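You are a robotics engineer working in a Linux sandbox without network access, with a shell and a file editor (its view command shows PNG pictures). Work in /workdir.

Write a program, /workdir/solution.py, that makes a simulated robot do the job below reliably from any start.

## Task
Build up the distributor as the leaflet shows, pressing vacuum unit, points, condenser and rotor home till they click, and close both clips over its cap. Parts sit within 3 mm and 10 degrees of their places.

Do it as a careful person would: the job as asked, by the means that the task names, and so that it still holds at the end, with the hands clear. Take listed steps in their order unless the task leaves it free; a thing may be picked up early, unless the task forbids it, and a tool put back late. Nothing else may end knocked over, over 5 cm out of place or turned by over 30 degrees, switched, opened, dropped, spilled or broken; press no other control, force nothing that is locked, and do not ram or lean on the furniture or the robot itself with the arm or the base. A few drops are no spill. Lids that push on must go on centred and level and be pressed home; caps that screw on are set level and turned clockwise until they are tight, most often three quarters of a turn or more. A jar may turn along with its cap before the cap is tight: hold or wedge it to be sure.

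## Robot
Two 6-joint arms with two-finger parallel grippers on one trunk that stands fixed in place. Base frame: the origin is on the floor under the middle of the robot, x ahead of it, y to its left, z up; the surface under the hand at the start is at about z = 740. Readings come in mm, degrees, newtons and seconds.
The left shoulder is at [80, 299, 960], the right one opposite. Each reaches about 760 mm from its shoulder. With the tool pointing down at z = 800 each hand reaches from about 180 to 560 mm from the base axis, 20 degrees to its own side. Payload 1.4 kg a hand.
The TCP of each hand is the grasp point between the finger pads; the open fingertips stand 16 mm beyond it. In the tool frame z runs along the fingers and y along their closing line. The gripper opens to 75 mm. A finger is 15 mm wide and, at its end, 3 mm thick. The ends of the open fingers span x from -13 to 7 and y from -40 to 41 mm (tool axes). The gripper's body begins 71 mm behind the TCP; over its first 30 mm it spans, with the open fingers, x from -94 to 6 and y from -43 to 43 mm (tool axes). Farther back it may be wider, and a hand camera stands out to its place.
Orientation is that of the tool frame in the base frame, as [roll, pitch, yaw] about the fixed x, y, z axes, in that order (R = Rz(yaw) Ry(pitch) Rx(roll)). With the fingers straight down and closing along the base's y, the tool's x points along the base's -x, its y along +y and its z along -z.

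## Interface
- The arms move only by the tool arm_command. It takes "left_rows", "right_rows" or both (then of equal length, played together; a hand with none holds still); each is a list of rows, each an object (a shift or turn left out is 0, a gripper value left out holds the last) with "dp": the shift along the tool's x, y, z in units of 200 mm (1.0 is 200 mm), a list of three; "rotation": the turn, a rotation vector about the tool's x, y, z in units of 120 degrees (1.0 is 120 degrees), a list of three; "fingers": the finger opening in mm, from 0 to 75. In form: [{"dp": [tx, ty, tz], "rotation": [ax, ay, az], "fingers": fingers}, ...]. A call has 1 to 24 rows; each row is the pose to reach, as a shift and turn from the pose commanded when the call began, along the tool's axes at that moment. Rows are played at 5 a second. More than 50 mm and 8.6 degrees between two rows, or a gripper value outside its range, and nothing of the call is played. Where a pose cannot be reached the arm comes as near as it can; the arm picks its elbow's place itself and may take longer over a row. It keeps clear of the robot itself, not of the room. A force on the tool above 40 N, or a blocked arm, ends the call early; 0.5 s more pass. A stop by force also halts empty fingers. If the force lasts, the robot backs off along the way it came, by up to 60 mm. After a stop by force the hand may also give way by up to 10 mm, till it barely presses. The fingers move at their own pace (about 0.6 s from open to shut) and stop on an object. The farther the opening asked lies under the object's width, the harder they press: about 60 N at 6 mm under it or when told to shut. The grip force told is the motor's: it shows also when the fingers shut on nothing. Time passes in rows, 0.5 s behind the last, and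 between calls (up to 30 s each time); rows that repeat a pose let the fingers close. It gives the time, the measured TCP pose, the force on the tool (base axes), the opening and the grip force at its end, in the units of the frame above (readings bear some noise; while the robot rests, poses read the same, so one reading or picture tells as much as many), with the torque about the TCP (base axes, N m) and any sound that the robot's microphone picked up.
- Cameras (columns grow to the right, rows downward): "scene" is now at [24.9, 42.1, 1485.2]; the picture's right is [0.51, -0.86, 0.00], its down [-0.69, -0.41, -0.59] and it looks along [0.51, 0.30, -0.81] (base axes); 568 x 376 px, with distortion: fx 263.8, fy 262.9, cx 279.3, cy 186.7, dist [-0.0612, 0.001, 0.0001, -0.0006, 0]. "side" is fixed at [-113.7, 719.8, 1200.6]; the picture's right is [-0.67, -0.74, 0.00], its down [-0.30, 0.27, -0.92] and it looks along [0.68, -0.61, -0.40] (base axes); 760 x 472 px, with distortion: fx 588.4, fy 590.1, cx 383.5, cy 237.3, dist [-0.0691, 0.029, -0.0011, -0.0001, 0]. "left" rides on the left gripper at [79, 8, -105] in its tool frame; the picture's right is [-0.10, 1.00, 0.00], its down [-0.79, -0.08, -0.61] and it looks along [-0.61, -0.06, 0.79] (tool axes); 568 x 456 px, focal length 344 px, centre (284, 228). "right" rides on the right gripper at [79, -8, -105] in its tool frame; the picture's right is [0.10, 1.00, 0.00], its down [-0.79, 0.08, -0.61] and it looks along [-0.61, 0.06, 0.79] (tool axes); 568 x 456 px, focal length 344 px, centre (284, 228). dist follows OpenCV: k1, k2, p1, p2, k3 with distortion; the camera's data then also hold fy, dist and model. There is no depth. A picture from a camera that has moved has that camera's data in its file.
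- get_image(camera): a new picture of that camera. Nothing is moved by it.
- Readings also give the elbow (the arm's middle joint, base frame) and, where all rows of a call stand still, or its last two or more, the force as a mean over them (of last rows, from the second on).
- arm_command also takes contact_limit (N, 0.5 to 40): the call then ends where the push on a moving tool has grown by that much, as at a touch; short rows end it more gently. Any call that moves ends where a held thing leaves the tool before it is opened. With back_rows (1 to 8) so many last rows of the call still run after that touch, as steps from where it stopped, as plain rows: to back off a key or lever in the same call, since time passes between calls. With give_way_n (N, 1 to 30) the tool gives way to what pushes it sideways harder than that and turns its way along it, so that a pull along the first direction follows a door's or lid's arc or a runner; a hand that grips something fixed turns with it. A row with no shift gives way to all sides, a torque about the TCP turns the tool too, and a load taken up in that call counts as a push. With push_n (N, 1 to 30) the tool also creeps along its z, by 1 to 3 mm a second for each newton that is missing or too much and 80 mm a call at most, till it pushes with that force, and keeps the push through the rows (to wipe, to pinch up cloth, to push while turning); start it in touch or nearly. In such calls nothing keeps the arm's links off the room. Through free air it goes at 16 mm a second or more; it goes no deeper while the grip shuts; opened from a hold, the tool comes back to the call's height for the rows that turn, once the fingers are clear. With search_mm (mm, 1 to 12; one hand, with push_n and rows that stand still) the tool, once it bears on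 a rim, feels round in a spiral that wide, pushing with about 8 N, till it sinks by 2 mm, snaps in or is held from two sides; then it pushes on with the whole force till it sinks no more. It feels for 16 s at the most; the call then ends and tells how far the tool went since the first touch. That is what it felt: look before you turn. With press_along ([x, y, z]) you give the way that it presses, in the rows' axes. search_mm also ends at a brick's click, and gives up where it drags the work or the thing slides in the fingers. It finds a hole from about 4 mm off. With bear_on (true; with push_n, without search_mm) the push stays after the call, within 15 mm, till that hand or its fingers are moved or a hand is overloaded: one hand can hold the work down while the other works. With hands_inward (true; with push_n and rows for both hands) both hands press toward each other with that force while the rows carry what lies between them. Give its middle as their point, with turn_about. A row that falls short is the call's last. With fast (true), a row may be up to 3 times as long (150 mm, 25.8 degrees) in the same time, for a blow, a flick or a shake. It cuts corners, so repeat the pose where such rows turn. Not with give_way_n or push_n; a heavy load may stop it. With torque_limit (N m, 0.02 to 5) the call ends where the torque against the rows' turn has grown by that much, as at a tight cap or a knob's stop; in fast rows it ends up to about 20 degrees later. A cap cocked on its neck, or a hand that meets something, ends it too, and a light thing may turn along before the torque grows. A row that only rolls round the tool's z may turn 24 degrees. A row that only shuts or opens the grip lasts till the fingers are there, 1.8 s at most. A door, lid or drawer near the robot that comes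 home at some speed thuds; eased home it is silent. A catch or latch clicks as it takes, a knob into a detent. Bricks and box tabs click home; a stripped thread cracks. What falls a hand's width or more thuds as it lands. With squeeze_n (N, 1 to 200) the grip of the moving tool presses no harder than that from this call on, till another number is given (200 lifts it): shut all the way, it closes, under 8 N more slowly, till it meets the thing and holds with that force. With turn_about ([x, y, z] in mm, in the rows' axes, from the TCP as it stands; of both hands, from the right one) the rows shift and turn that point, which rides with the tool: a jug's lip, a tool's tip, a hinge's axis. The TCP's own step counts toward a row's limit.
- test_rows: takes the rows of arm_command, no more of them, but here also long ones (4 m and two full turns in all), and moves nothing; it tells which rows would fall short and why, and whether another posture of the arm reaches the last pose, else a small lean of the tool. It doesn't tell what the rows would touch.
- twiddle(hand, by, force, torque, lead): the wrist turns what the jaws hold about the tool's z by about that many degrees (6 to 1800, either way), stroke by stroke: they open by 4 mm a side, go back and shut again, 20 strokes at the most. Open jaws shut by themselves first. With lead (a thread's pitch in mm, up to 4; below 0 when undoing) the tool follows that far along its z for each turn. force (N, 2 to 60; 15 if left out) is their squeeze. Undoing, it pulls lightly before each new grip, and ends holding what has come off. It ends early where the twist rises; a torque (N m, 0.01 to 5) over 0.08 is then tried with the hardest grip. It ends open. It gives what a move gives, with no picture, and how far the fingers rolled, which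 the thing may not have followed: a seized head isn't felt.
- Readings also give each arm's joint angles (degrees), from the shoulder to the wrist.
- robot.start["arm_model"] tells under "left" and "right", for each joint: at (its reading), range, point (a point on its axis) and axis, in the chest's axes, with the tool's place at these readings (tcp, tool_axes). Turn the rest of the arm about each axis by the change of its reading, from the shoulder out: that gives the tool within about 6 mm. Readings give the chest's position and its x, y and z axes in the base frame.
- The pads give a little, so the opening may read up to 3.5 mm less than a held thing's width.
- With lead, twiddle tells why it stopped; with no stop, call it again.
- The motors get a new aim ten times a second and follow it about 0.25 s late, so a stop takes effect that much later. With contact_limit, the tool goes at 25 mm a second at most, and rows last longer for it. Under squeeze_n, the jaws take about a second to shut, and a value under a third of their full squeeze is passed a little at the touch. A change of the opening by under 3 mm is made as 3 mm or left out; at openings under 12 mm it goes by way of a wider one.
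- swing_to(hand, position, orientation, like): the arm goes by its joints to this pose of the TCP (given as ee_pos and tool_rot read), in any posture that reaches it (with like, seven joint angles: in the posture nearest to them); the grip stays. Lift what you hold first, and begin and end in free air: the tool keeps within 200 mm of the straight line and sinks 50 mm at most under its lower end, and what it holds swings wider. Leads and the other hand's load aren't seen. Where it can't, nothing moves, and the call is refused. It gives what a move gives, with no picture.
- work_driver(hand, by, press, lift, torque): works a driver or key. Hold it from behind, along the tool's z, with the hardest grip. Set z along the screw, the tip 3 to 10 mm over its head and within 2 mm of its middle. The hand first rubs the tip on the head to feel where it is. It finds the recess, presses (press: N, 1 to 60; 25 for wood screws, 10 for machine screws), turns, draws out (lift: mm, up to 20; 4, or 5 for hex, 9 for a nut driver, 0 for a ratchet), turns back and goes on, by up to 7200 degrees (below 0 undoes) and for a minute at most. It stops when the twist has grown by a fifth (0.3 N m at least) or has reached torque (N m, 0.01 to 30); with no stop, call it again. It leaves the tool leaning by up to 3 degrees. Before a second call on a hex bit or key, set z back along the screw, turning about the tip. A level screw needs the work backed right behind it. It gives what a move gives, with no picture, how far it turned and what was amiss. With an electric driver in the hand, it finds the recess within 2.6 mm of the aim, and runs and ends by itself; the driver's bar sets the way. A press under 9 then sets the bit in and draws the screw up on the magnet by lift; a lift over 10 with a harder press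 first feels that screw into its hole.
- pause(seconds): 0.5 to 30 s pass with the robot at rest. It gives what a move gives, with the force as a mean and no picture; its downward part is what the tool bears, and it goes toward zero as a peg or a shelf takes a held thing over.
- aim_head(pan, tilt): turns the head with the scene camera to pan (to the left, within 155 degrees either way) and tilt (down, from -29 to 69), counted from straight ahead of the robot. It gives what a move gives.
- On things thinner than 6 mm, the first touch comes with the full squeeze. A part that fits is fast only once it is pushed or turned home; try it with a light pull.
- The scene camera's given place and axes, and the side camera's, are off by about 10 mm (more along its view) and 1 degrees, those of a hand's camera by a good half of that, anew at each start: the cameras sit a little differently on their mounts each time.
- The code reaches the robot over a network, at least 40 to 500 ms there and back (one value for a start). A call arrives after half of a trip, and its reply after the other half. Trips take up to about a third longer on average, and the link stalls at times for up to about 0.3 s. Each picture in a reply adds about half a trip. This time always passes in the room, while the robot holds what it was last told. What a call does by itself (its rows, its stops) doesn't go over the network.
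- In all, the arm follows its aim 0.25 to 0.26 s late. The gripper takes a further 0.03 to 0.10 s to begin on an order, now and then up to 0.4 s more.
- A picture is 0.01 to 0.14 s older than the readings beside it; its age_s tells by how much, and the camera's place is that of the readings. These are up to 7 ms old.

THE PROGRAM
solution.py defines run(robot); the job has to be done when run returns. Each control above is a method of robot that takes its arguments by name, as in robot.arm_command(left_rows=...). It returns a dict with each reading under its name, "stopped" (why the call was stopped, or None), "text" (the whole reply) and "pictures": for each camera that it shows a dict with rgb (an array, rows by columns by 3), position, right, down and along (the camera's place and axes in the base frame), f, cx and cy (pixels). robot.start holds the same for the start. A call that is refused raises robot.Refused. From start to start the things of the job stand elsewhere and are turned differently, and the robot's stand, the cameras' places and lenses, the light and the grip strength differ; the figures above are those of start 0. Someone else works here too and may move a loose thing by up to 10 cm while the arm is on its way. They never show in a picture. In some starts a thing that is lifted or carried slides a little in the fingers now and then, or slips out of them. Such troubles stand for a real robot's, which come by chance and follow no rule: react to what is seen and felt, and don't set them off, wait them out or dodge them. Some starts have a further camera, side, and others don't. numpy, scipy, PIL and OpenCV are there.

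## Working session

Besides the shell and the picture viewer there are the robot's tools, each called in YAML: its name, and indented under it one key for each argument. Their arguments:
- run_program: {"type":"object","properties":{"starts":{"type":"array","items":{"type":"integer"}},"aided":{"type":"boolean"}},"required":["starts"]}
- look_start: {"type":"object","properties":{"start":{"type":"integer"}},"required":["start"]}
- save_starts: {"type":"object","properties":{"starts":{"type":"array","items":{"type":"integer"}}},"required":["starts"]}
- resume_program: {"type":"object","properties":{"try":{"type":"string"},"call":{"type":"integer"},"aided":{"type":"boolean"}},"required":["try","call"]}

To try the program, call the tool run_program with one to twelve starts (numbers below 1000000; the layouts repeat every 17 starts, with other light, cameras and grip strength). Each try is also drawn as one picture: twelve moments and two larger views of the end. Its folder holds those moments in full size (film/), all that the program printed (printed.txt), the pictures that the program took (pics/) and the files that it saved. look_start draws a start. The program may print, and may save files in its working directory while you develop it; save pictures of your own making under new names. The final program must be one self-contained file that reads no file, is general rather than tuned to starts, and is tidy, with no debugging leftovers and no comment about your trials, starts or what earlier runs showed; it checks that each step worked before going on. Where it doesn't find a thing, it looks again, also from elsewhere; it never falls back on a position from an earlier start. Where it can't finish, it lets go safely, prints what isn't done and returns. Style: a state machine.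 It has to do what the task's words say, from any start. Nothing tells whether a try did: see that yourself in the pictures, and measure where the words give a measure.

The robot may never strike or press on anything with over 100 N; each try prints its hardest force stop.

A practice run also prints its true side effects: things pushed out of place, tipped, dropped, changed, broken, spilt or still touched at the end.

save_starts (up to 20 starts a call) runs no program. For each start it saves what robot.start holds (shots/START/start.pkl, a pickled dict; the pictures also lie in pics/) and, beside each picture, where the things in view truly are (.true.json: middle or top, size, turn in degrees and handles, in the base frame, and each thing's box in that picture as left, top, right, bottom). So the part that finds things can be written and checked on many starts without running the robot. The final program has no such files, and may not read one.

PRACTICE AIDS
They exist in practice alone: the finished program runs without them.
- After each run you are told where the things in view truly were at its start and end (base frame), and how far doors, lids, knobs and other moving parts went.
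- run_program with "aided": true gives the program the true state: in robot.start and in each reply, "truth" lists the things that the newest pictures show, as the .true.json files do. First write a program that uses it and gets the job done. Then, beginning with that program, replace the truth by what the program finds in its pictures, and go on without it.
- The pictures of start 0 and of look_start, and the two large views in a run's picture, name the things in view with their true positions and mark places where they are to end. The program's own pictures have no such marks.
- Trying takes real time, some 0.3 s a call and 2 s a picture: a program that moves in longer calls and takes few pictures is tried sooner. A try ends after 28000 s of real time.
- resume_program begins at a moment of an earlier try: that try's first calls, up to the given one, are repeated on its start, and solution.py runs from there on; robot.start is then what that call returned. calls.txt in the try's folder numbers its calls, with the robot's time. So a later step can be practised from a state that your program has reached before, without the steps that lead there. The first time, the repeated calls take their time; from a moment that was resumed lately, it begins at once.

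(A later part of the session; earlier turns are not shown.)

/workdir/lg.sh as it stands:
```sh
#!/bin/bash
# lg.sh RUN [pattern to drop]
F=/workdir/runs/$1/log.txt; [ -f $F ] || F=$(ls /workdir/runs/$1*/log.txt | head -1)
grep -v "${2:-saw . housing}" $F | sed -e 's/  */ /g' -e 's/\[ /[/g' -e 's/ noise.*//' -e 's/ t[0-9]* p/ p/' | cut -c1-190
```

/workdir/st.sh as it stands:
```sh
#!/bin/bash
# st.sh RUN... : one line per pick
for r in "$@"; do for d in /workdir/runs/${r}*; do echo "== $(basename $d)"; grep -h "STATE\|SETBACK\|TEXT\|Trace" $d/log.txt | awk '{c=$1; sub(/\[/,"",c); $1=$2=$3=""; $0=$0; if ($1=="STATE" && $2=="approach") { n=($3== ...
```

```bash
cd /workdir; ./st.sh 076 | grep -E "==|<|STOP|shove|seek|THUD" | cut -c1-220
```

```text
== 076_start255
== 076_start256
== 076_start258
239 shaft r 24/23:STOP <252:  the right arm was stopped: stopped in row 5 (right hand): the held thing left the tool; the commanded pose is now the measured one> seek 
== 076_start259
65 plate r 20/20:STOP <83:  the right arm was stopped: stopped in row 5 (right hand): the held thing left the tool; the commanded pose is now the measured one> seek 
371 rotor l -10/-10:STOP THUD <387:  the left arm was stopped: stopped in row 7 (left hand): the held thing left the tool; the commanded pose is now the measured one> seek 
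== 076_start260
52 vacuum l 19/18:insert press STOP insert press STOP insert press STOP insert press STOP insert press STOP insert press STOP insert press STOP insert press STOP * 
== 076_start262
28 vacuum l 25/24:insert press STOP insert press STOP * 
339 weight r 10/10:set_down STOP <354:  the right arm was stopped: stopped in row 6 (right hand): the held thing left the tool; the commanded pose is now the measured one> seek 
== 076_start264
343 weight l 0/0:<349:  the weight is not between the fingers> 
351 weight l 10/10:<354:  the weight is no longer where it was> 
355 weight l 10/10:insert bed_in seek 
388 weight l -9/-9:<394:  the weight is no longer where it was> seek 
== 076_start265
== 076_start267
== 076_start272
50 vacuum l 22/24:insert press STOP * 
310 weight l 18/18:<320:  the fingers did not close on the weight as they should> 
322 weight r 45/45:<329:  the weight is no longer where it was> seek 
356 weight l 20/20:<366:  the fingers do not get round the weight> 
== 076_start277
57 vacuum l 18/18:insert press STOP * 
166 points l 0/0:insert press * POP <206:  the points does not sit right> 
== 076_start281
29 vacuum l 14/18:insert press STOP insert press STOP insert press STOP insert press STOP insert press STOP insert press STOP <133:  the left hand is held up> set_down 
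178 plate r 49/49:<186:  the plate is not between the fingers> 
188 plate r 46/46:<192:  the plate is not between the fingers> 
194 plate r 46/46:<198:  the plate is not between the fingers> 
200 plate r 48/48:<204:  the plate is not between the fingers> 
206 plate r 48/48:<210:  the plate is not between the fingers> 
212 plate r 48/48:<216:  the plate is not between the fingers> 
218 plate r 48/48:<222:  the plate is not between the fingers> 
224 plate r 48/48:<228:  the plate is not between the fingers> 
230 plate r 48/48:<234:  the plate is not between the fingers> 
236 plate r 48/48:<240:  the plate is not between the fingers> 
242 plate l 26/26:STOP <258:  the left arm was stopped: stopped in row 3 (left hand): the held thing left the tool; the commanded pose is now the measured one> seek 
265 plate r 53/53:<272:  the plate is not between the fingers> 
274 plate r 52/52:<276:  the plate is no longer where it was> seek 
279 plate r 49/48:<283:  the plate is not between the fingers> 
285 plate r 53/53:<289:  the plate is not between the fingers> give_up 
```

```bash
cd /workdir; ./lg.sh 076_start281 "saw . housing\|glide" | sed -n '/STATE approach plate/,$p' | head -40; ls runs/076_start281/fits | grep -E "not|plate" | tr '\n' ' '; python3 - <<'P'
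import cv2,glob,numpy as np
fs=sorted(glob.glob('/workdir/runs/076_start281/fits/*.png')); fs=[f for f in fs if 'not' in f or 'plate' in f or 'held' in f][-36:]
fs=[f for f in fs if 'not' in f][:8]+fs[-16:]
ims=[cv2.imread(f) for f in fs]
while len(ims)%6: ims.append(ims[0]*0)
cv2.imwrite('/workdir/chk_a.png',np.vstack([np.hstack(ims[i:i+6]) for i in range(0,len(ims),6)]))
P
```

```text
[178 p39] STATE approach plate right tilt 49/49 w23.2 cost 13.3 final False firm False shoved False from [623.52 72.86 748.93] to [350.18 264.28 740.4 ]
[184 p40] saw r plate 0.50 0.39 1.00 at [624.06 71.07 749.03] miss [0.01 -0.04 0. -0.23 -0.07 0. ]
[184 p40] STATE grip 
[186 p41] NOT SEEN plate 0.47 -0.17 1.00
[186 p41] SETBACK grip the plate is not between the fingers
[186 p41] STATE recover 
[188 p41] STATE choose 
[188 p41] STATE approach plate right tilt 46/46 w23.2 cost 12.7 final False firm False shoved False from [624.06 71.07 749.03] to [350.19 264.28 740.4 ]
[190 p42] saw r plate 0.51 0.60 1.00 at [624.23 72.93 749.04] miss [0.02 -0.01 0.15 -0.06 -0.12 0. ]
[190 p42] STATE grip 
[192 p43] NOT SEEN plate 0.48 -0.21 1.00
[192 p43] SETBACK grip the plate is not between the fingers
[192 p43] STATE recover 
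[194 p43] STATE choose 
[194 p43] STATE approach plate right tilt 46/46 w23.2 cost 15.0 final False firm False shoved False from [624.23 72.93 749.04] to [350.17 264.28 740.4 ]
[196 p44] saw r plate 0.51 0.55 1.00 at [624.25 72.92 748.97] miss [0.01 -0.01 -0.1 -0.08 -0.04 -0. ]
[196 p44] STATE grip 
[198 p45] NOT SEEN plate 0.48 -0.23 0.99
[198 p45] SETBACK grip the plate is not between the fingers
[198 p45] STATE recover 
[200 p45] STATE choose 
[200 p45] STATE approach plate right tilt 48/48 w23.2 cost 17.0 final False firm False shoved False from [624.25 72.92 748.97] to [350.19 264.28 740.4 ]
[202 p46] saw r plate 0.50 0.37 1.00 at [624.45 73.1 748.99] miss [0.01 -0.02 -0.04 -0.1 -0.08 -0. ]
[202 p46] STATE grip 
[204 p47] NOT SEEN plate 0.47 -0.21 1.00
[204 p47] SETBACK grip the plate is not between the fingers
[204 p47] STATE recover 
[206 p47] STATE choose 
[206 p47] STATE approach plate right tilt 48/48 w23.2 cost 18.9 final False firm False shoved False from [624.45 73.1 748.99] to [350.18 264.28 740.4 ]
[208 p48] saw r plate 0.51 -0.01 1.00 at [624.41 73.31 749.04] miss [0.02 -0.01 0.15 -0.04 -0.12 -0. ]
[208 p48] STATE grip 
[210 p49] NOT SEEN plate 0.46 -0.14 1.00
[210 p49] SETBACK grip the plate is not between the fingers
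[210 p49] STATE recover 
[212 p49] STATE choose 
[212 p49] STATE approach plate right tilt 48/48 w23.2 cost 20.9 final False firm False shoved False from [624.41 73.31 749.04] to [350.17 264.28 740.4 ]
[214 p50] saw r plate 0.51 -0.01 1.00 at [624.41 73. 749.01] miss [0.01 -0. 0.05 -0.01 -0.08 0. ]
[214 p50] STATE grip 
[216 p51] NOT SEEN plate 0.48 -0.20 1.00
[216 p51] SETBACK grip the plate is not between the fingers
013_p002_plate.png 071_p040_plate.png 072_p041_not.png 074_p042_plate.png 075_p043_not.png 077_p044_plate.png 078_p045_not.png 080_p046_plate.png 081_p047_not.png 083_p048_plate.png 084_p049_not.png 086_p050_plate.png 087_p051_not.png 089_p052_plate.png 090_p053_not.png 092_p054_plate.png 093_p055_not.png 095_p056_plate.png 096_p057_not.png 098_p058_plate.png 099_p059_not.png 100_p060_plate.png 101_p061_plate.png 104_p062_plate.png 105_p063_plate.png 106_p064_not.png 108_p066_plate.png 109_p067_plate.png 110_p068_not.png 111_p069_plate.png 112_p070_not.png 
```

View /workdir/chk_a.png

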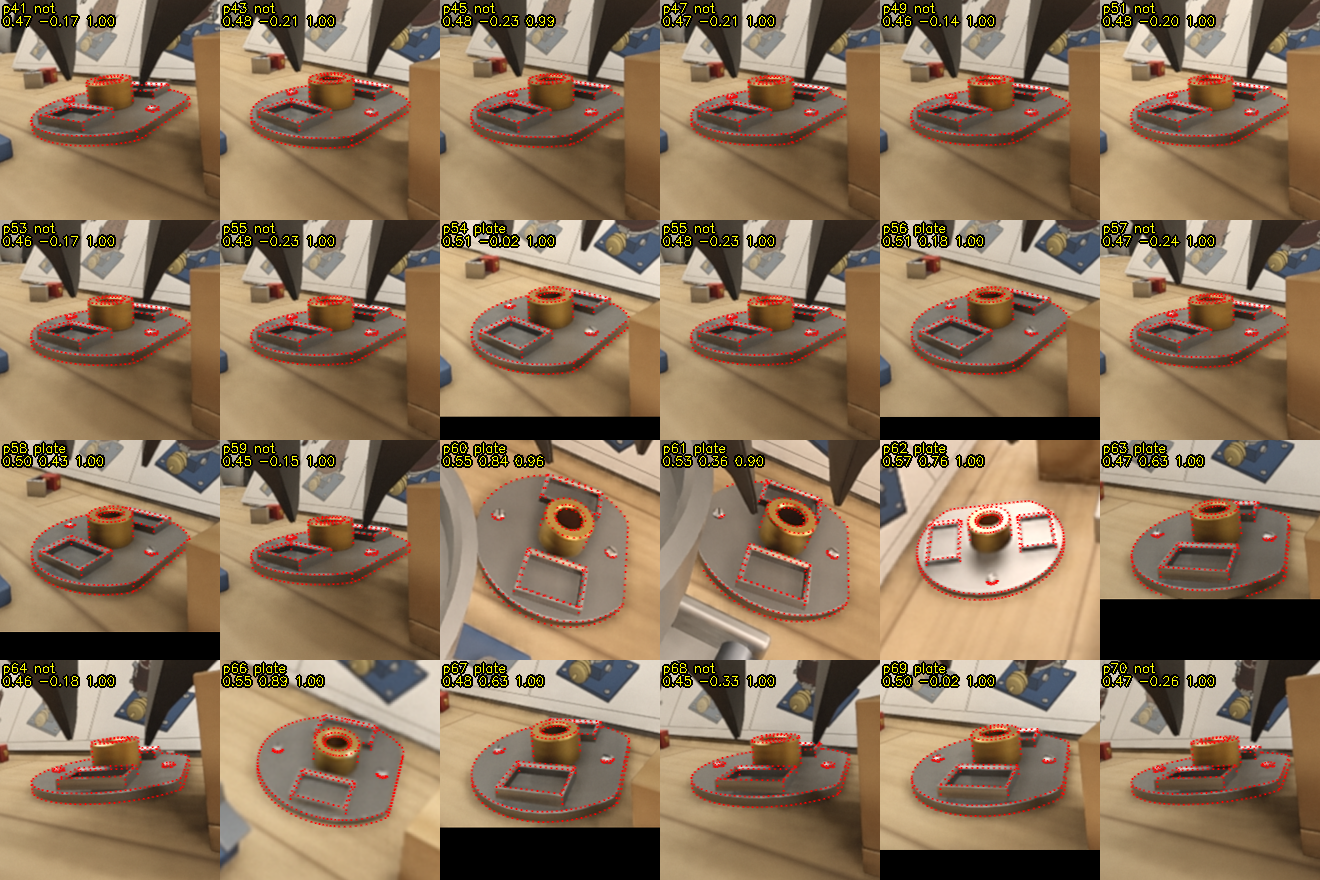

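```bash
cd /workdir && ./lg.sh 076_start281 "saw . housing\|glide" | sed -n '/STATE line_up vacuum/,/STATE approach plate/p' | cut -c1-170 | head -90; sed -n '/^class Fit/,/^class FingerFit/p' src/c_fit.py
```

```text
[41 p13] STATE line_up vacuum unit left tilt 18/18 w45.6 cost 2.3 final True firm True shoved False from [332.04 187.47 762.3 ] to [488.45 122.79 794.07]
[43 p14] held vacuum unit 0.42 0.85 1.00 vs prior [0.58 -0.13 2.24 0.57 -1.79 0.41] open 44.5
[43 p14] SIGHT miss [-37.06 0.28 -1.71] rot [-0.9 -2. -0.3] F [0.2 0.3 0.3] truth []
[45 p15] held vacuum unit 0.41 0.80 1.00 vs prior [0.75 -0.33 2.32 -1.14 -1.24 1.19] open 44.5
[45 p15] SIGHT miss [-21.86 -0.63 -0.34] rot [1.7 0.5 -0.5] F [-2. 1.8 -0.7] truth []
[45 p15] STATE insert 
[50 p15] wiggle [-10.9 -0.1 -1.6] -> [-2.5 -0.6 -1. ] F [-1.8 0.9 -1.6]
[51 p16] held vacuum unit 0.41 0.34 1.00 vs prior [1.01 -0.24 2.17 -1.28 -1.09 0.59] open 44.5
[51 p16] SIGHT miss [-2.74 0.03 -1.61] rot [-0.3 -0.8 1. ] F [-1.8 0.9 -1.6] truth []
[52 p16] STATE press 
[53 p16] wiggle [-2.7 0.1 -2.1] -> [-1. 0.5 -1.8] F [-7.2 1.6 -0.8]
[54 p16] push 8 miss [-0.6 2. -1.3] F [-5.6 0.7 -1. ] clicks 0
[55 p16] push 14 miss [-0.5 2.1 -1.1] F [-0.7 -0.7 0.3] clicks 0
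[56 p16] push 19 miss [-0.6 2.1 -1.2] F [-4. 0.6 -1.6] clicks 0
[57 p16] push 24 miss [-0.3 2.2 -0.6] F [-0.5 -1.6 -2.7] clicks 0
[58 p16] TEXT stopped in row 10 (left hand): the arm was blocked (hand on something outside); the commanded pose is now the measured one None [] []
[58 p16] push 24 miss [-13.3 5.4 -1.9] F [-4.2 0.9 -1.1] clicks 0
[58 p16] STATE line_up vacuum unit left tilt 18/18 w45.6 cost 2.3 final True firm True shoved False from [331.62 187.82 762.48] to [488.45 122.79 794.07]
[61 p17] held vacuum unit 0.41 0.85 1.00 vs prior [0.64 -0.17 2.46 0.25 -2.36 0.89] open 44.5
[61 p17] SIGHT miss [-37.38 0.36 -0.34] rot [-1.3 -0.7 -0.9] F [1.9 -0.9 -0.2] truth []
[63 p18] held vacuum unit 0.39 0.76 1.00 vs prior [0.83 -0.25 2.39 -0.6 -2.05 1.08] open 44.5
[63 p18] SIGHT miss [-21.74 -0.66 -0.47] rot [0.5 0.3 0.2] F [-1.6 0. -0.4] truth []
[63 p18] STATE insert 
[67 p18] wiggle [-9.6 -0.7 -1.8] -> [-2.5 -1. -1.2] F [-1.6 -0.4 -3.9]
[68 p19] held vacuum unit 0.40 0.42 0.99 vs prior [1.11 -0.14 2.34 0.24 -1.89 -0. ] open 44.5
[68 p19] SIGHT miss [-2.77 -0.07 -1.89] rot [-1.8 -0.5 1. ] F [-1.6 -0.4 -3.9] truth []
[69 p19] STATE press 
[70 p19] wiggle [-3. -0.1 -2.4] -> [-1.1 1.3 -2.1] F [-4.7 1.6 -1.4]
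[71 p19] TEXT stopped in row 10 (left hand): the arm was blocked (hand on something outside); the commanded pose is now the measured one None [] []
[71 p19] push 24 miss [-14.8 6. -2.8] F [-0.9 0.8 -0.7] clicks 0
[71 p19] STATE line_up vacuum unit left tilt 18/18 w45.6 cost 2.3 final True firm True shoved False from [331.56 187.92 762.45] to [488.45 122.79 794.07]
[74 p20] held vacuum unit 0.38 0.83 1.00 vs prior [0.47 -0.16 2.79 0.43 -1.86 1.08] open 44.5
[74 p20] SIGHT miss [-37.35 0.45 -2.39] rot [0.3 0.5 -1.1] F [1.5 -0.5 -0.8] truth []
[76 p21] held vacuum unit 0.36 0.77 1.00 vs prior [1.49 -0.11 2.03 0.39 -1.22 1.17] open 44.5
[76 p21] SIGHT miss [-22.07 -0.03 -0.25] rot [0.4 0.8 -0.1] F [-3.2 1.3 -0.6] truth []
[76 p21] STATE insert 
[83 p21] wiggle [-11.9 -0.1 -2.6] -> [-3.5 -0.9 -2.3] F [-3. 0.6 -2.6]
[84 p22] held vacuum unit 0.40 0.35 0.99 vs prior [1.27 -0.19 2.48 -0.44 -2.15 0.25] open 44.5
[84 p22] SIGHT miss [-3.17 0.02 -2.67] rot [0. -1.1 1. ] F [-3. 0.6 -2.6] truth []
[85 p22] STATE press 
[86 p22] wiggle [-3.4 0.1 -2.8] -> [-1.3 1.6 -2.1] F [-3.6 0.9 -2.8]
[87 p22] TEXT stopped in row 9 (left hand): the arm was blocked (hand on something outside); the commanded pose is now the measured one None [] []
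[87 p22] push 29 miss [-18.9 7.1 -1.7] F [-2. 0.7 -0.5] clicks 0
[87 p22] STATE line_up vacuum unit left tilt 18/18 w45.6 cost 2.3 final True firm True shoved False from [331.56 188.07 762.43] to [488.45 122.79 794.07]
[90 p23] held vacuum unit 0.39 0.84 1.00 vs prior [0.64 -0.08 2.63 1.24 -1.94 0.81] open 44.5
[90 p23] SIGHT miss [-37.18 -0.1 -1.31] rot [-1.3 0.6 -1. ] F [1.8 -0.9 -0.8] truth []
[92 p24] held vacuum unit 0.38 0.77 1.00 vs prior [0.95 -0.25 2.46 -0.73 -1.81 1.58] open 44.5
[92 p24] SIGHT miss [-22.6 0.71 -0.26] rot [2. 0.3 -0.1] F [-2.3 1.2 -0.4] truth []
[92 p24] STATE insert 
[96 p24] wiggle [-11.3 -0.1 -2.3] -> [-2.1 -0.2 -1.9] F [-2.3 1. -2.7]
[97 p25] held vacuum unit 0.41 0.42 0.99 vs prior [1.24 -0.16 2.45 -0.27 -2.11 0.31] open 44.5
[97 p25] SIGHT miss [-2.58 0.33 -2.24] rot [-1.3 -1.1 1.3] F [-2.3 1. -2.7] truth []
[98 p25] STATE press 
[99 p25] wiggle [-3.7 -0.2 -2.8] -> [-1.2 1.6 -2.2] F [-7.6 1.6 -2.5]
[100 p25] TEXT stopped in row 9 (left hand): the arm was blocked (hand on something outside); the commanded pose is now the measured one None [] []
[100 p25] push 29 miss [-13.6 6.2 -0.8] F [-2.8 1.2 -0.1] clicks 0
[100 p25] STATE line_up vacuum unit left tilt 18/18 w45.6 cost 2.3 final True firm True shoved False from [331.57 188.24 762.44] to [488.45 122.79 794.07]
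[103 p26] held vacuum unit 0.40 0.84 1.00 vs prior [0.83 -0.18 2.63 0.22 -2.26 1.19] open 44.5
[103 p26] SIGHT miss [-35.9 0.74 -0.14] rot [-0.1 0.2 -1. ] F [2.5 0. -1.3] truth []
[105 p27] held vacuum unit 0.38 0.75 1.00 vs prior [1.16 -0.22 2.43 -0.49 -2.1 1.12] open 44.5
[105 p27] SIGHT miss [-22.1 0.61 0.03] rot [0.7 0.2 0.1] F [-1.4 0.6 -0.6] truth []
[105 p27] STATE insert 
[112 p27] wiggle [-11.3 0.1 -2.1] -> [-2.5 -0.2 -1.7] F [-0.6 0.5 -1.9]
[113 p28] held vacuum unit 0.41 0.37 0.99 vs prior [1.32 -0.19 2.5 -0.55 -2.14 0.38] open 44.5
[113 p28] SIGHT miss [-2.79 0.18 -2.44] rot [-0.4 -0.7 0.8] F [-0.6 0.5 -1.9] truth []
[114 p28] STATE press 
[115 p28] wiggle [-3.5 0.5 -2.8] -> [-1.1 1.3 -2.1] F [-4.9 0.2 -2.4]
[116 p28] TEXT stopped in row 9 (left hand): the arm was blocked (hand on something outside); the commanded pose is now the measured one None [] []
[116 p28] push 29 miss [-16.8 6.4 -1.7] F [-2.8 0.9 -1.9] clicks 0
[116 p28] STATE line_up vacuum unit left tilt 18/18 w45.6 cost 2.3 final True firm True shoved False from [331.56 188.38 762.43] to [488.45 122.79 794.07]
[119 p29] held vacuum unit 0.40 0.85 1.00 vs prior [0.9 -0.16 2.64 -0.02 -2.09 1.22] open 44.5
[119 p29] SIGHT miss [-37.31 0.13 -1.84] rot [-0. 0.4 -1.2] F [2. -0.6 -1.9] truth []
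[121 p30] held vacuum unit 0.38 0.78 1.00 vs prior [1.36 -0.19 2.35 -0.33 -1.72 1.15] open 44.5
[121 p30] SIGHT miss [-22.01 0.46 0. ] rot [0.2 0.5 0. ] F [-2. 0. -1.1] truth []
[121 p30] STATE insert 
[128 p30] wiggle [-8.6 -0.2 -2.1] -> [-2.5 -0.8 -1.8] F [-3.7 0.4 -2.6]
[129 p31] held vacuum unit 0.41 0.41 0.99 vs prior [1.47 -0.21 2.47 -0.77 -1.93 0.57] open 44.5
[129 p31] SIGHT miss [-2.72 -0.11 -2.3 ] rot [-0.4 -0.8 0.8] F [-3.7 0.4 -2.6] truth []
[130 p31] STATE press 
[131 p31] wiggle [-2.9 0.3 -2.5] -> [-0.9 1.3 -1.9] F [-6.2 1.7 -1.5]
[132 p31] TEXT stopped in row 8 (left hand): the arm was blocked (hand on something outside); the commanded pose is now the measured one None [] []
[132 p31] push 34 miss [-10.8 2.9 3.6] F [-3.2 0.1 0.6] clicks 0
[132 p31] STATE line_up vacuum unit left tilt 18/18 w45.6 cost 2.3 final True firm True shoved False from [331.54 188.47 762.44] to [488.45 122.79 794.07]
[133 p31] SETBACK line_up the left hand is held up
[133 p31] STATE recover 
[136 p31] STATE convey 
[136 p31] STATE set_down vacuum unit left tilt 16/16 w45.6 cost 2.8 final False firm True shoved False from [331.54 188.47 762.44] to [365.16 270.34 763.01]
[138 p32] held vacuum unit 0.40 0.76 1.00 vs prior [0.75 -0.42 2.42 -1.74 0.97 1.26] open 44.5
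[142 p32] STATE choose 
[142 p32] STATE approach vacuum unit left tilt 24/24 w45.6 cost 3.8 final True firm True shoved False from [349.51 243.23 762.6 ] to [488.45 122.79 794.07]
class Fit:
    """A mesh laid on a picture, starting from a guess in the camera's axes and its covariance."""

    def __init__(self, picture, mesh, guess, doubt, others=()):
        self.picture, self.mesh, self.guess, self.doubt, self.others = picture, mesh, guess, doubt, others
        self.frame, self.grip, self.support, self.colour, self.shown = guess, np.zeros((6, 6)), 0.0, -1.0, 0.0

    @property
    def score(self):
        return self.support + 0.5 * self.colour

    @property
    def plausible(self):
        return self.support > 0.3 and self.score > 0.44 and self.shown > 0.08

    @property
    def convincing(self):
        return self.support > 0.36 and self.score > 0.68 and self.shown > 0.7

    def beats(self, other):
        """Whether this fit is clearly better than another and clearly elsewhere."""
        apart = np.linalg.norm(carry(self.frame - other.frame, self.mesh.points), axis=1).max()
        return (self.score > other.score + 0.04 and self.shown > 0.6 * other.shown
                and (apart > 1.5 or not other.plausible))

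    def slide(self):
        """Moves the mesh across the picture to where the colours agree best."""
        slopes = pixel_slopes(self.picture, self.frame, np.tile(self.mesh.middle, (2, 1)), np.eye(2))
        spread = slopes @ self.doubt @ slopes.T + 0.1 * np.eye(2)
        reach = np.minimum(3 * np.sqrt(np.diag(spread)), 70)
        painting = Painting(self.picture, self.mesh, self.frame, self.others)
        best = np.zeros(2)
        for span in (reach, reach / 6):
            offsets = best + np.stack(np.meshgrid(*np.linspace(-span, span, 15).T), axis=-1).reshape(-1, 2)
            agreement = painting.agreement(self.picture, offsets)
            index = np.argmax(agreement - 0.004 * np.sum(offsets @ np.linalg.inv(spread) * offsets, axis=1))
            best, self.colour, self.shown = offsets[index], float(agreement[index]), painting.shown
        self.frame = self.frame @ step_pose(self.doubt @ slopes.T @ np.linalg.solve(spread, best))
        return self

    def turned(self, angle):
        """A new fit that starts from this one, turned about the mesh's z, and settles from coarse to fine."""
        turn = pose(rz(angle))
        back = adjoint(inv(turn))
        fit = Fit(self.picture, self.mesh, self.guess @ turn, back @ self.doubt @ back.T, self.others)
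        fit.frame = self.frame @ turn
        size = self.mesh.radius * self.picture.focal / max(self.frame[2, 3], 50)
        return fit.settle(np.geomspace(np.clip(size / 10, 2, 10), 0.8, 8))

    def best_turn(self, turns):
        return max([self] + [self.turned(turn) for turn in turns if self.support > 0.2], key=lambda fit: fit.score)

    def held_back(self):
        """The further step that the edges would have asked for without the guess."""
        pull = np.linalg.solve(self.doubt, step_between(self.guess, self.frame))
        return np.linalg.solve(self.grip + 1e-3 * np.eye(6), pull)

    def outline(self):
        return Outline(self.picture, self.mesh, self.frame, self.others)

    def settle(self, widths=(2.5, 1.6, 1.1, 0.8)):
        """Draws the mesh's edges onto those of the picture. The grip tells how firmly they hold it."""
        prior = np.linalg.inv(self.doubt)
        for width in widths:
            outline = self.outline()
            if len(outline.pixels) < 8:
                self.support = 0.0
                return self
            places, clearness = edge_peaks(self.picture, outline, max(3, 2.5 * width))
            slopes = pixel_slopes(self.picture, self.frame, outline.local, outline.normals)
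            step, so_far = np.zeros(6), step_between(self.guess, self.frame)
            for _ in range(6):
                miss, trust = match_edges(places, clearness, slopes @ step, width)
                weighted = slopes.T * (trust * outline.length / (10 * width ** 2))
                self.grip = weighted @ slopes
                step += np.linalg.solve(self.grip + prior, weighted @ miss - prior @ (step + so_far))
            self.frame = self.frame @ step_pose(step)
            self.support = float(trust @ outline.length / outline.length.sum())
        painting = Painting(self.picture, self.mesh, self.frame, self.others)
        self.colour, self.shown = float(painting.agreement(self.picture)[0]), painting.shown
        return self


class FingerFit(Fit):
```

```bash
cd /workdir; ls src; wc -l src/*; cat src/c_fit.py
```

```text
a_geom.py
b_models.py
c_fit.py
d_arm.py
e_world.py
f_plan.py
g_crew.py
h_job.py
kin0.py
z_dev.py
   206 src/a_geom.py
   165 src/b_models.py
   332 src/c_fit.py
   288 src/d_arm.py
   387 src/e_world.py
   488 src/f_plan.py
   189 src/g_crew.py
   594 src/h_job.py
    86 src/kin0.py
   147 src/z_dev.py
  2882 total
# ----------------------------------------------------------------------------------------------
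# Fitting meshes to pictures
# ----------------------------------------------------------------------------------------------


# Colours against the bench's wood, as logarithms: red over green, blue over green, brightness.
# Each row has a material, its share of that material, the mean and the spread.
SHADES = [
    (BENCH, 0.66, -0.00, 0.02, -0.04, 0.028, 0.039, 0.121),
    (BENCH, 0.34, 0.04, -0.03, -0.34, 0.028, 0.039, 0.229),
    (ALLOY, 0.78, -0.12, 0.20, 0.01, 0.028, 0.039, 0.269),
    (ALLOY, 0.22, -0.01, 0.04, -0.33, 0.028, 0.046, 0.156),
    (BLUE, 0.58, -0.25, 0.42, -0.51, 0.032, 0.039, 0.285),
    (BLUE, 0.42, -0.25, 0.40, -0.70, 0.163, 0.182, 0.460),
    (STEEL, 0.52, -0.11, 0.21, -0.02, 0.028, 0.039, 0.317),
    (STEEL, 0.29, 0.04, -0.04, -0.45, 0.028, 0.039, 0.194),
    (STEEL, 0.19, -0.03, 0.09, -0.32, 0.028, 0.048, 0.304),
    (STEEL, 0.15, 0.00, 0.08, -1.30, 0.060, 0.080, 0.400),
    (DARK, 0.58, -0.16, 0.26, -0.64, 0.030, 0.039, 0.316),
    (DARK, 0.42, -0.01, 0.06, -1.11, 0.054, 0.088, 0.398),
    (BRASS, 0.43, 0.13, -0.37, -0.55, 0.042, 0.058, 0.160),
    (BRASS, 0.35, 0.04, -0.21, -0.30, 0.043, 0.069, 0.167),
    (BRASS, 0.23, -0.05, -0.05, 0.12, 0.028, 0.077, 0.176),
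    (RED, 1.00, 0.54, 0.04, -0.50, 0.190, 0.066, 0.313),
    (ORANGE, 0.60, 0.23, -0.14, -0.23, 0.113, 0.124, 0.198),
    (ORANGE, 0.40, 0.49, -0.32, -0.84, 0.047, 0.068, 0.153),
    (MAROON, 0.69, 0.26, -0.00, -1.07, 0.055, 0.078, 0.208),
    (MAROON, 0.31, 0.09, 0.13, -0.66, 0.083, 0.063, 0.311),
    (BLACK, 0.53, -0.14, 0.25, -1.37, 0.050, 0.053, 0.549),
    (BLACK, 0.47, 0.02, 0.03, -0.86, 0.044, 0.080, 0.481),
    (BEECH, 0.67, 0.08, -0.15, -0.41, 0.040, 0.082, 0.199),
    (BEECH, 0.33, 0.07, -0.16, -0.09, 0.043, 0.085, 0.183),
    (PAPER, 1.00, -0.15, 0.30, 0.24, 0.030, 0.039, 0.121),
]
SHADE_LOW, SHADE_STEP, SHADE_COUNT = np.array([-0.8, -0.9, -2.8]), np.array([0.03, 0.035, 0.1]), (64, 64, 36)


def evidence_table():
    """For each colour and material: from -1 where the colour speaks against it to 1 where for it."""
    colours = SHADE_LOW + SHADE_STEP * np.indices(SHADE_COUNT).reshape(3, -1).T
    density = np.full((len(colours), PAPER + 1), 0.01)
    for material, share, *numbers in SHADES:
        mean, spread = np.reshape(numbers, (2, 3))
        apart = np.sum(((colours - mean) / spread) ** 2, axis=1)
        density[:, material] += share / spread.prod() / (1 + apart / 8) ** 5.5
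    odds = density / np.maximum(density[:, :1], density.max(axis=1, keepdims=True) / 12)
    odds[:, BENCH] = density[:, BENCH] / density[:, 1:].max(axis=1)
    return np.clip(np.log(odds) / 2, -1, 1).astype(np.float32)


EVIDENCE = evidence_table()


class Picture:
    """A hand camera's picture with its gradients and colours."""

    def __init__(self, data):
        rgb = np.asarray(data["rgb"], np.uint8)
        self.focal, self.centre = float(data["f"]), np.array([data["cx"], data["cy"]], float) - 0.5
        self.size = np.array(rgb.shape[1::-1])
        axes = np.array([data["right"], data["down"], data["along"]]).T
        self.frame = pose(Rotation.from_matrix(axes).as_matrix(), data["position"])
        self.rgb = cv2.GaussianBlur(rgb.astype(np.float32), (0, 0), 0.6)
        self.dx = cv2.Scharr(self.rgb, cv2.CV_32F, 1, 0, scale=1 / 32)
        self.dy = cv2.Scharr(self.rgb, cv2.CV_32F, 0, 1, scale=1 / 32)
        self.shades = np.clip(np.rint((self.colours() - SHADE_LOW) / SHADE_STEP), 0, np.array(SHADE_COUNT) - 1)
        self.shades = np.ravel_multi_index(self.shades.astype(int).transpose(2, 0, 1), SHADE_COUNT).astype(np.int32)

    def colours(self):
        some = self.rgb[::4, ::4].reshape(-1, 3) + 1
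        red, blue = some[:, 0] / some[:, 1], some[:, 2] / some[:, 1]
        wood = some[(red > 1.05) & (red < 1.45) & (blue > 0.5) & (blue < 0.88) & (some[:, 1] > 60)]
        usual = np.array([180, 150, 105])
        logs = np.log(self.rgb * (usual / np.median(np.vstack([wood, usual]), axis=0)) + 8) - np.log(usual + 8)
        return logs @ np.array([[1, 0, 1 / 3], [-1, -1, 1 / 3], [0, 1, 1 / 3]])

    def evidence(self, pixels, materials):
        """How much the colours at the pixels speak for the materials."""
        x, y = np.moveaxis(np.clip(np.rint(pixels), 0, self.size - 1).astype(int), -1, 0)
        return EVIDENCE[self.shades[y, x], materials]

    def project(self, points):
        """Pixels of points in the camera's axes."""
        return points[..., :2] / np.maximum(points[..., 2:], 1.0) * self.focal + self.centre

    def rays(self, pixels):
        flat = (np.asarray(pixels, float) - self.centre) / self.focal
        return np.concatenate([flat, np.ones_like(flat[..., :1])], axis=-1)

    def holds(self, pixels, border=3):
        return np.all((pixels >= border) & (pixels <= self.size - 1 - border), axis=-1)

    def edge_strength(self, pixels, normals):
        """How clearly an edge runs through the pixels (n x m x 2) across the normals (n x 2)."""
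        dx, dy = sample(self.dx, pixels), sample(self.dy, pixels)
        nx, ny = normals[:, 0, None, None], normals[:, 1, None, None]
        across = np.sqrt(np.mean((dx * nx + dy * ny) ** 2, axis=2))
        along = np.sqrt(np.mean((dx * ny - dy * nx) ** 2, axis=2))
        level = sample(self.rgb, pixels).mean(axis=2)
        return np.maximum(across - along, 0) / (0.035 * level + 2.5)


def sample(image, pixels):
    pixels = np.asarray(pixels, np.float32)
    return cv2.remap(image, pixels[..., 0], pixels[..., 1], cv2.INTER_LINEAR, borderMode=cv2.BORDER_REPLICATE)


class Scenery:
    """The triangles that face a camera, ready to be hit by its rays."""

    def __init__(self, picture, bodies):
        corners, normals, owner, material = [], [], [], []
        for index, (mesh, frame) in enumerate(bodies):
            triangles = carry(frame, mesh.points)[mesh.faces]
            turned = mesh.normals @ frame[:3, :3].T
            keep = (np.sum(turned * triangles[:, 0], axis=1) < -1e-3) & (triangles[:, :, 2].min(axis=1) > 5)
            corners.append(triangles[keep])
            normals.append(turned[keep])
            material.append(mesh.material[keep])
            owner.append(np.full(keep.sum(), index))
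        corners, normals = np.vstack(corners), np.vstack(normals)
        self.picture = picture
        self.normals = np.vstack([normals, np.zeros(3)])
        self.owner, self.material = np.concatenate(owner + [[-1]]), np.concatenate(material + [[-1]])
        pixels = picture.project(corners)
        self.low, self.high = pixels.min(axis=1), pixels.max(axis=1)
        self.walls = np.cross(np.roll(corners, -1, axis=1), corners)
        self.nearness = normals / np.sum(normals * corners[:, 0], axis=1, keepdims=True)

    def hit(self, pixels):
        """The nearest triangle at each pixel (-1 for none), its depth, and whether the first body is there."""
        face, depth, first = np.full(len(pixels), -1), np.full(len(pixels), 1e5), np.zeros(len(pixels), bool)
        rays = self.picture.rays(pixels)
        tiles = np.floor(pixels / 48).astype(int) @ [1, 1000]
        for tile in np.unique(tiles):
            these = np.nonzero(tiles == tile)[0]
            near = np.nonzero(np.all((self.high >= pixels[these].min(axis=0))
                                     & (self.low <= pixels[these].max(axis=0)), axis=1))[0]
            if len(near):
                ray = rays[these]
                inside = (ray @ self.walls[near, 0].T >= 0) & (ray @ self.walls[near, 1].T >= 0)
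                nearness = (ray @ self.nearness[near].T) * (inside & (ray @ self.walls[near, 2].T >= 0))
                best = nearness.max(axis=1)
                face[these] = np.where(best > 0, near[nearness.argmax(axis=1)], -1)
                depth[these] = 1 / np.maximum(best, 1e-5)
                first[these] = np.any(nearness[:, self.owner[near] == 0] > 0, axis=1)
        return face, depth, first


class Outline:
    """Points on the edges of a mesh that a picture ought to show."""

    def __init__(self, picture, mesh, frame, others=(), spacing=3.0):
        points = carry(frame, mesh.points)
        facing = np.sum(mesh.normals @ frame[:3, :3].T * points[mesh.faces[:, 0]], axis=1) < 0
        fronts = facing[mesh.edge_faces].sum(axis=1)
        edges = mesh.edges[(fronts == 1) | (mesh.sharp & (fronts == 2))]
        edges = edges[points[edges, 2].min(axis=1) > 20]
        span = picture.project(points[edges[:, 1]]) - picture.project(points[edges[:, 0]])
        length = np.linalg.norm(span, axis=1) + 1e-9
        count = np.clip(np.ceil(length / spacing), 1, 200).astype(int)
        which = np.repeat(np.arange(len(edges)), count)
        share = ((np.arange(len(which)) - (np.cumsum(count) - count)[which] + 0.5) / count[which])[:, None]
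        local = mesh.points[edges[which, 0]] * (1 - share) + mesh.points[edges[which, 1]] * share
        seen = carry(frame, local)
        pixels = picture.project(seen)
        normals = (span[:, ::-1] * [1, -1] / length[:, None])[which]
        scenery = Scenery(picture, [(mesh, frame), *others])
        face, depth, _ = scenery.hit(np.vstack([pixels, pixels + 0.4 * normals, pixels - 0.4 * normals]))
        (_, one, two), (middle, first, second) = face.reshape(3, -1), depth.reshape(3, -1)
        differ = ((scenery.material[one] != scenery.material[two]) | (np.abs(first - second) > 4)
                  | (np.sum(scenery.normals[one] * scenery.normals[two], axis=1) < cos(25)))
        own = (scenery.owner[one] == 0) | (scenery.owner[two] == 0)
        keep = differ & own & (middle > seen[:, 2] - 0.3) & picture.holds(pixels)
        self.local, self.pixels, self.normals = local[keep], pixels[keep], normals[keep]
        self.length = (length / count)[which][keep]
        self.sides = np.stack([scenery.material[one], scenery.material[two]], 1)[keep]


def pixel_slopes(picture, frame, local, normals):
    """How far edge points move across their edges for each of the six numbers of a step."""
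    seen = carry(frame, local)
    across = np.column_stack([normals, -np.sum(normals * seen[:, :2], axis=1) / seen[:, 2]])
    across = (across * picture.focal / seen[:, 2:]) @ frame[:3, :3]
    return np.hstack([across, np.cross(local, across) * DEG])


def edge_peaks(picture, outline, reach):
    """The places and clearness of the edges that lie across each outline point."""
    offsets = np.arange(-reach - 0.5, reach + 0.75, 0.5)
    strength = picture.edge_strength(outline.pixels[:, None] + offsets[None, :, None] * outline.normals[:, None],
                                     outline.normals)
    strength = cv2.GaussianBlur(strength, (3, 1), 0)
    before, here, after = strength[:, :-2], strength[:, 1:-1], strength[:, 2:]
    peak = (here > before) & (here >= after)
    places = offsets[1:-1] + 0.25 * (after - before) / np.maximum(2 * here - before - after, 1e-6) * peak
    return places, peak * here ** 2 / (here ** 2 + 0.6)


def match_edges(places, clearness, moved, width):
    """Each point's distance to its likeliest edge and the trust in that edge."""
    odds = clearness * np.exp(-0.5 * ((places - moved[:, None]) / width) ** 2)
    total = odds.sum(axis=1) + 1e-9
    return (odds * places).sum(axis=1) / total - moved, total / (total + 0.35)


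class Painting:
    """The materials that a picture ought to show on a mesh, and the bench close round it."""

    def __init__(self, picture, mesh, frame, others=(), count=500):
        corners = picture.project(carry(frame, mesh.points))
        low, high = corners.min(axis=0), corners.max(axis=0)
        pace = max(math.sqrt(np.prod(high - low) / count), 1.0)
        grid = np.stack(np.meshgrid(*[np.arange(a - 2 * pace, b + 2 * pace, pace)
                                      for a, b in zip(low, high)]), axis=-1)
        pixels = grid.reshape(-1, 2)
        scenery = Scenery(picture, [(mesh, frame), *others])
        face, _, whole = scenery.hit(pixels)
        own, inside = scenery.owner[face] == 0, picture.holds(pixels, 0)
        near = cv2.dilate(own.reshape(grid.shape[:2]).astype(np.uint8), np.ones((5, 5), np.uint8)).ravel() > 0
        keep = inside & (own | (near & (face < 0)))
        self.pixels, self.own = pixels[keep], own[keep]
        self.materials = np.where(own, scenery.material[face], BENCH)[keep]
        self.shown = self.own.sum() / max(whole.sum(), 1)

    def agreement(self, picture, offsets=np.zeros((1, 2))):
        """How well the picture's colours agree, at most 1, with the painting moved by each offset."""
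        weights = np.where(self.own, 0.65 / max(self.own.sum(), 1), 0.35 / max((~self.own).sum(), 1))
        return picture.evidence(self.pixels + offsets[:, None], self.materials) @ weights / max(weights.sum(), 0.1)


class Fit:
    """A mesh laid on a picture, starting from a guess in the camera's axes and its covariance."""

    def __init__(self, picture, mesh, guess, doubt, others=()):
        self.picture, self.mesh, self.guess, self.doubt, self.others = picture, mesh, guess, doubt, others
        self.frame, self.grip, self.support, self.colour, self.shown = guess, np.zeros((6, 6)), 0.0, -1.0, 0.0

    @property
    def score(self):
        return self.support + 0.5 * self.colour

    @property
    def plausible(self):
        return self.support > 0.3 and self.score > 0.44 and self.shown > 0.08

    @property
    def convincing(self):
        return self.support > 0.36 and self.score > 0.68 and self.shown > 0.7

    def beats(self, other):
        """Whether this fit is clearly better than another and clearly elsewhere."""
        apart = np.linalg.norm(carry(self.frame - other.frame, self.mesh.points), axis=1).max()
        return (self.score > other.score + 0.04 and self.shown > 0.6 * other.shown
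                and (apart > 1.5 or not other.plausible))

    def slide(self):
        """Moves the mesh across the picture to where the colours agree best."""
        slopes = pixel_slopes(self.picture, self.frame, np.tile(self.mesh.middle, (2, 1)), np.eye(2))
        spread = slopes @ self.doubt @ slopes.T + 0.1 * np.eye(2)
        reach = np.minimum(3 * np.sqrt(np.diag(spread)), 70)
        painting = Painting(self.picture, self.mesh, self.frame, self.others)
        best = np.zeros(2)
        for span in (reach, reach / 6):
            offsets = best + np.stack(np.meshgrid(*np.linspace(-span, span, 15).T), axis=-1).reshape(-1, 2)
            agreement = painting.agreement(self.picture, offsets)
            index = np.argmax(agreement - 0.004 * np.sum(offsets @ np.linalg.inv(spread) * offsets, axis=1))
            best, self.colour, self.shown = offsets[index], float(agreement[index]), painting.shown
        self.frame = self.frame @ step_pose(self.doubt @ slopes.T @ np.linalg.solve(spread, best))
        return self

    def turned(self, angle):
        """A new fit that starts from this one, turned about the mesh's z, and settles from coarse to fine."""
        turn = pose(rz(angle))
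        back = adjoint(inv(turn))
        fit = Fit(self.picture, self.mesh, self.guess @ turn, back @ self.doubt @ back.T, self.others)
        fit.frame = self.frame @ turn
        size = self.mesh.radius * self.picture.focal / max(self.frame[2, 3], 50)
        return fit.settle(np.geomspace(np.clip(size / 10, 2, 10), 0.8, 8))

    def best_turn(self, turns):
        return max([self] + [self.turned(turn) for turn in turns if self.support > 0.2], key=lambda fit: fit.score)

    def held_back(self):
        """The further step that the edges would have asked for without the guess."""
        pull = np.linalg.solve(self.doubt, step_between(self.guess, self.frame))
        return np.linalg.solve(self.grip + 1e-3 * np.eye(6), pull)

    def outline(self):
        return Outline(self.picture, self.mesh, self.frame, self.others)

    def settle(self, widths=(2.5, 1.6, 1.1, 0.8)):
        """Draws the mesh's edges onto those of the picture. The grip tells how firmly they hold it."""
        prior = np.linalg.inv(self.doubt)
        for width in widths:
            outline = self.outline()
            if len(outline.pixels) < 8:
                self.support = 0.0
                return self
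            places, clearness = edge_peaks(self.picture, outline, max(3, 2.5 * width))
            slopes = pixel_slopes(self.picture, self.frame, outline.local, outline.normals)
            step, so_far = np.zeros(6), step_between(self.guess, self.frame)
            for _ in range(6):
                miss, trust = match_edges(places, clearness, slopes @ step, width)
                weighted = slopes.T * (trust * outline.length / (10 * width ** 2))
                self.grip = weighted @ slopes
                step += np.linalg.solve(self.grip + prior, weighted @ miss - prior @ (step + so_far))
            self.frame = self.frame @ step_pose(step)
            self.support = float(trust @ outline.length / outline.length.sum())
        painting = Painting(self.picture, self.mesh, self.frame, self.others)
        self.colour, self.shown = float(painting.agreement(self.picture)[0]), painting.shown
        return self


class FingerFit(Fit):
    """The fingers laid on the picture of their own camera, by their dark silhouette."""

    def outline(self):
        outline = Outline(self.picture, self.mesh, self.frame, spacing=4)
        keep = (outline.sides.min(axis=1) < 0) & (outline.local[:, 2] > -46)
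        vars(outline).update({name: values[keep] for name, values in vars(outline).items()})
        return outline

    def slide(self):
        outline = self.outline()
        outward = (np.where(outline.sides[:, :1] < 0, 2.5, -2.5) * outline.normals)[:, None]
        shifts = np.array(list(itertools.product(np.arange(-15, 15.1, 1.5), repeat=3)))
        pixels = self.picture.project(carry(self.frame, outline.local[:, None] + shifts))
        light = np.log(self.picture.rgb.mean(axis=2) + 8)
        contrast = np.clip(sample(light, pixels + outward) - sample(light, pixels - outward), -0.3, 0.5)
        self.frame = self.frame @ shift(*shifts[contrast.mean(axis=0).argmax()])
        return self
```

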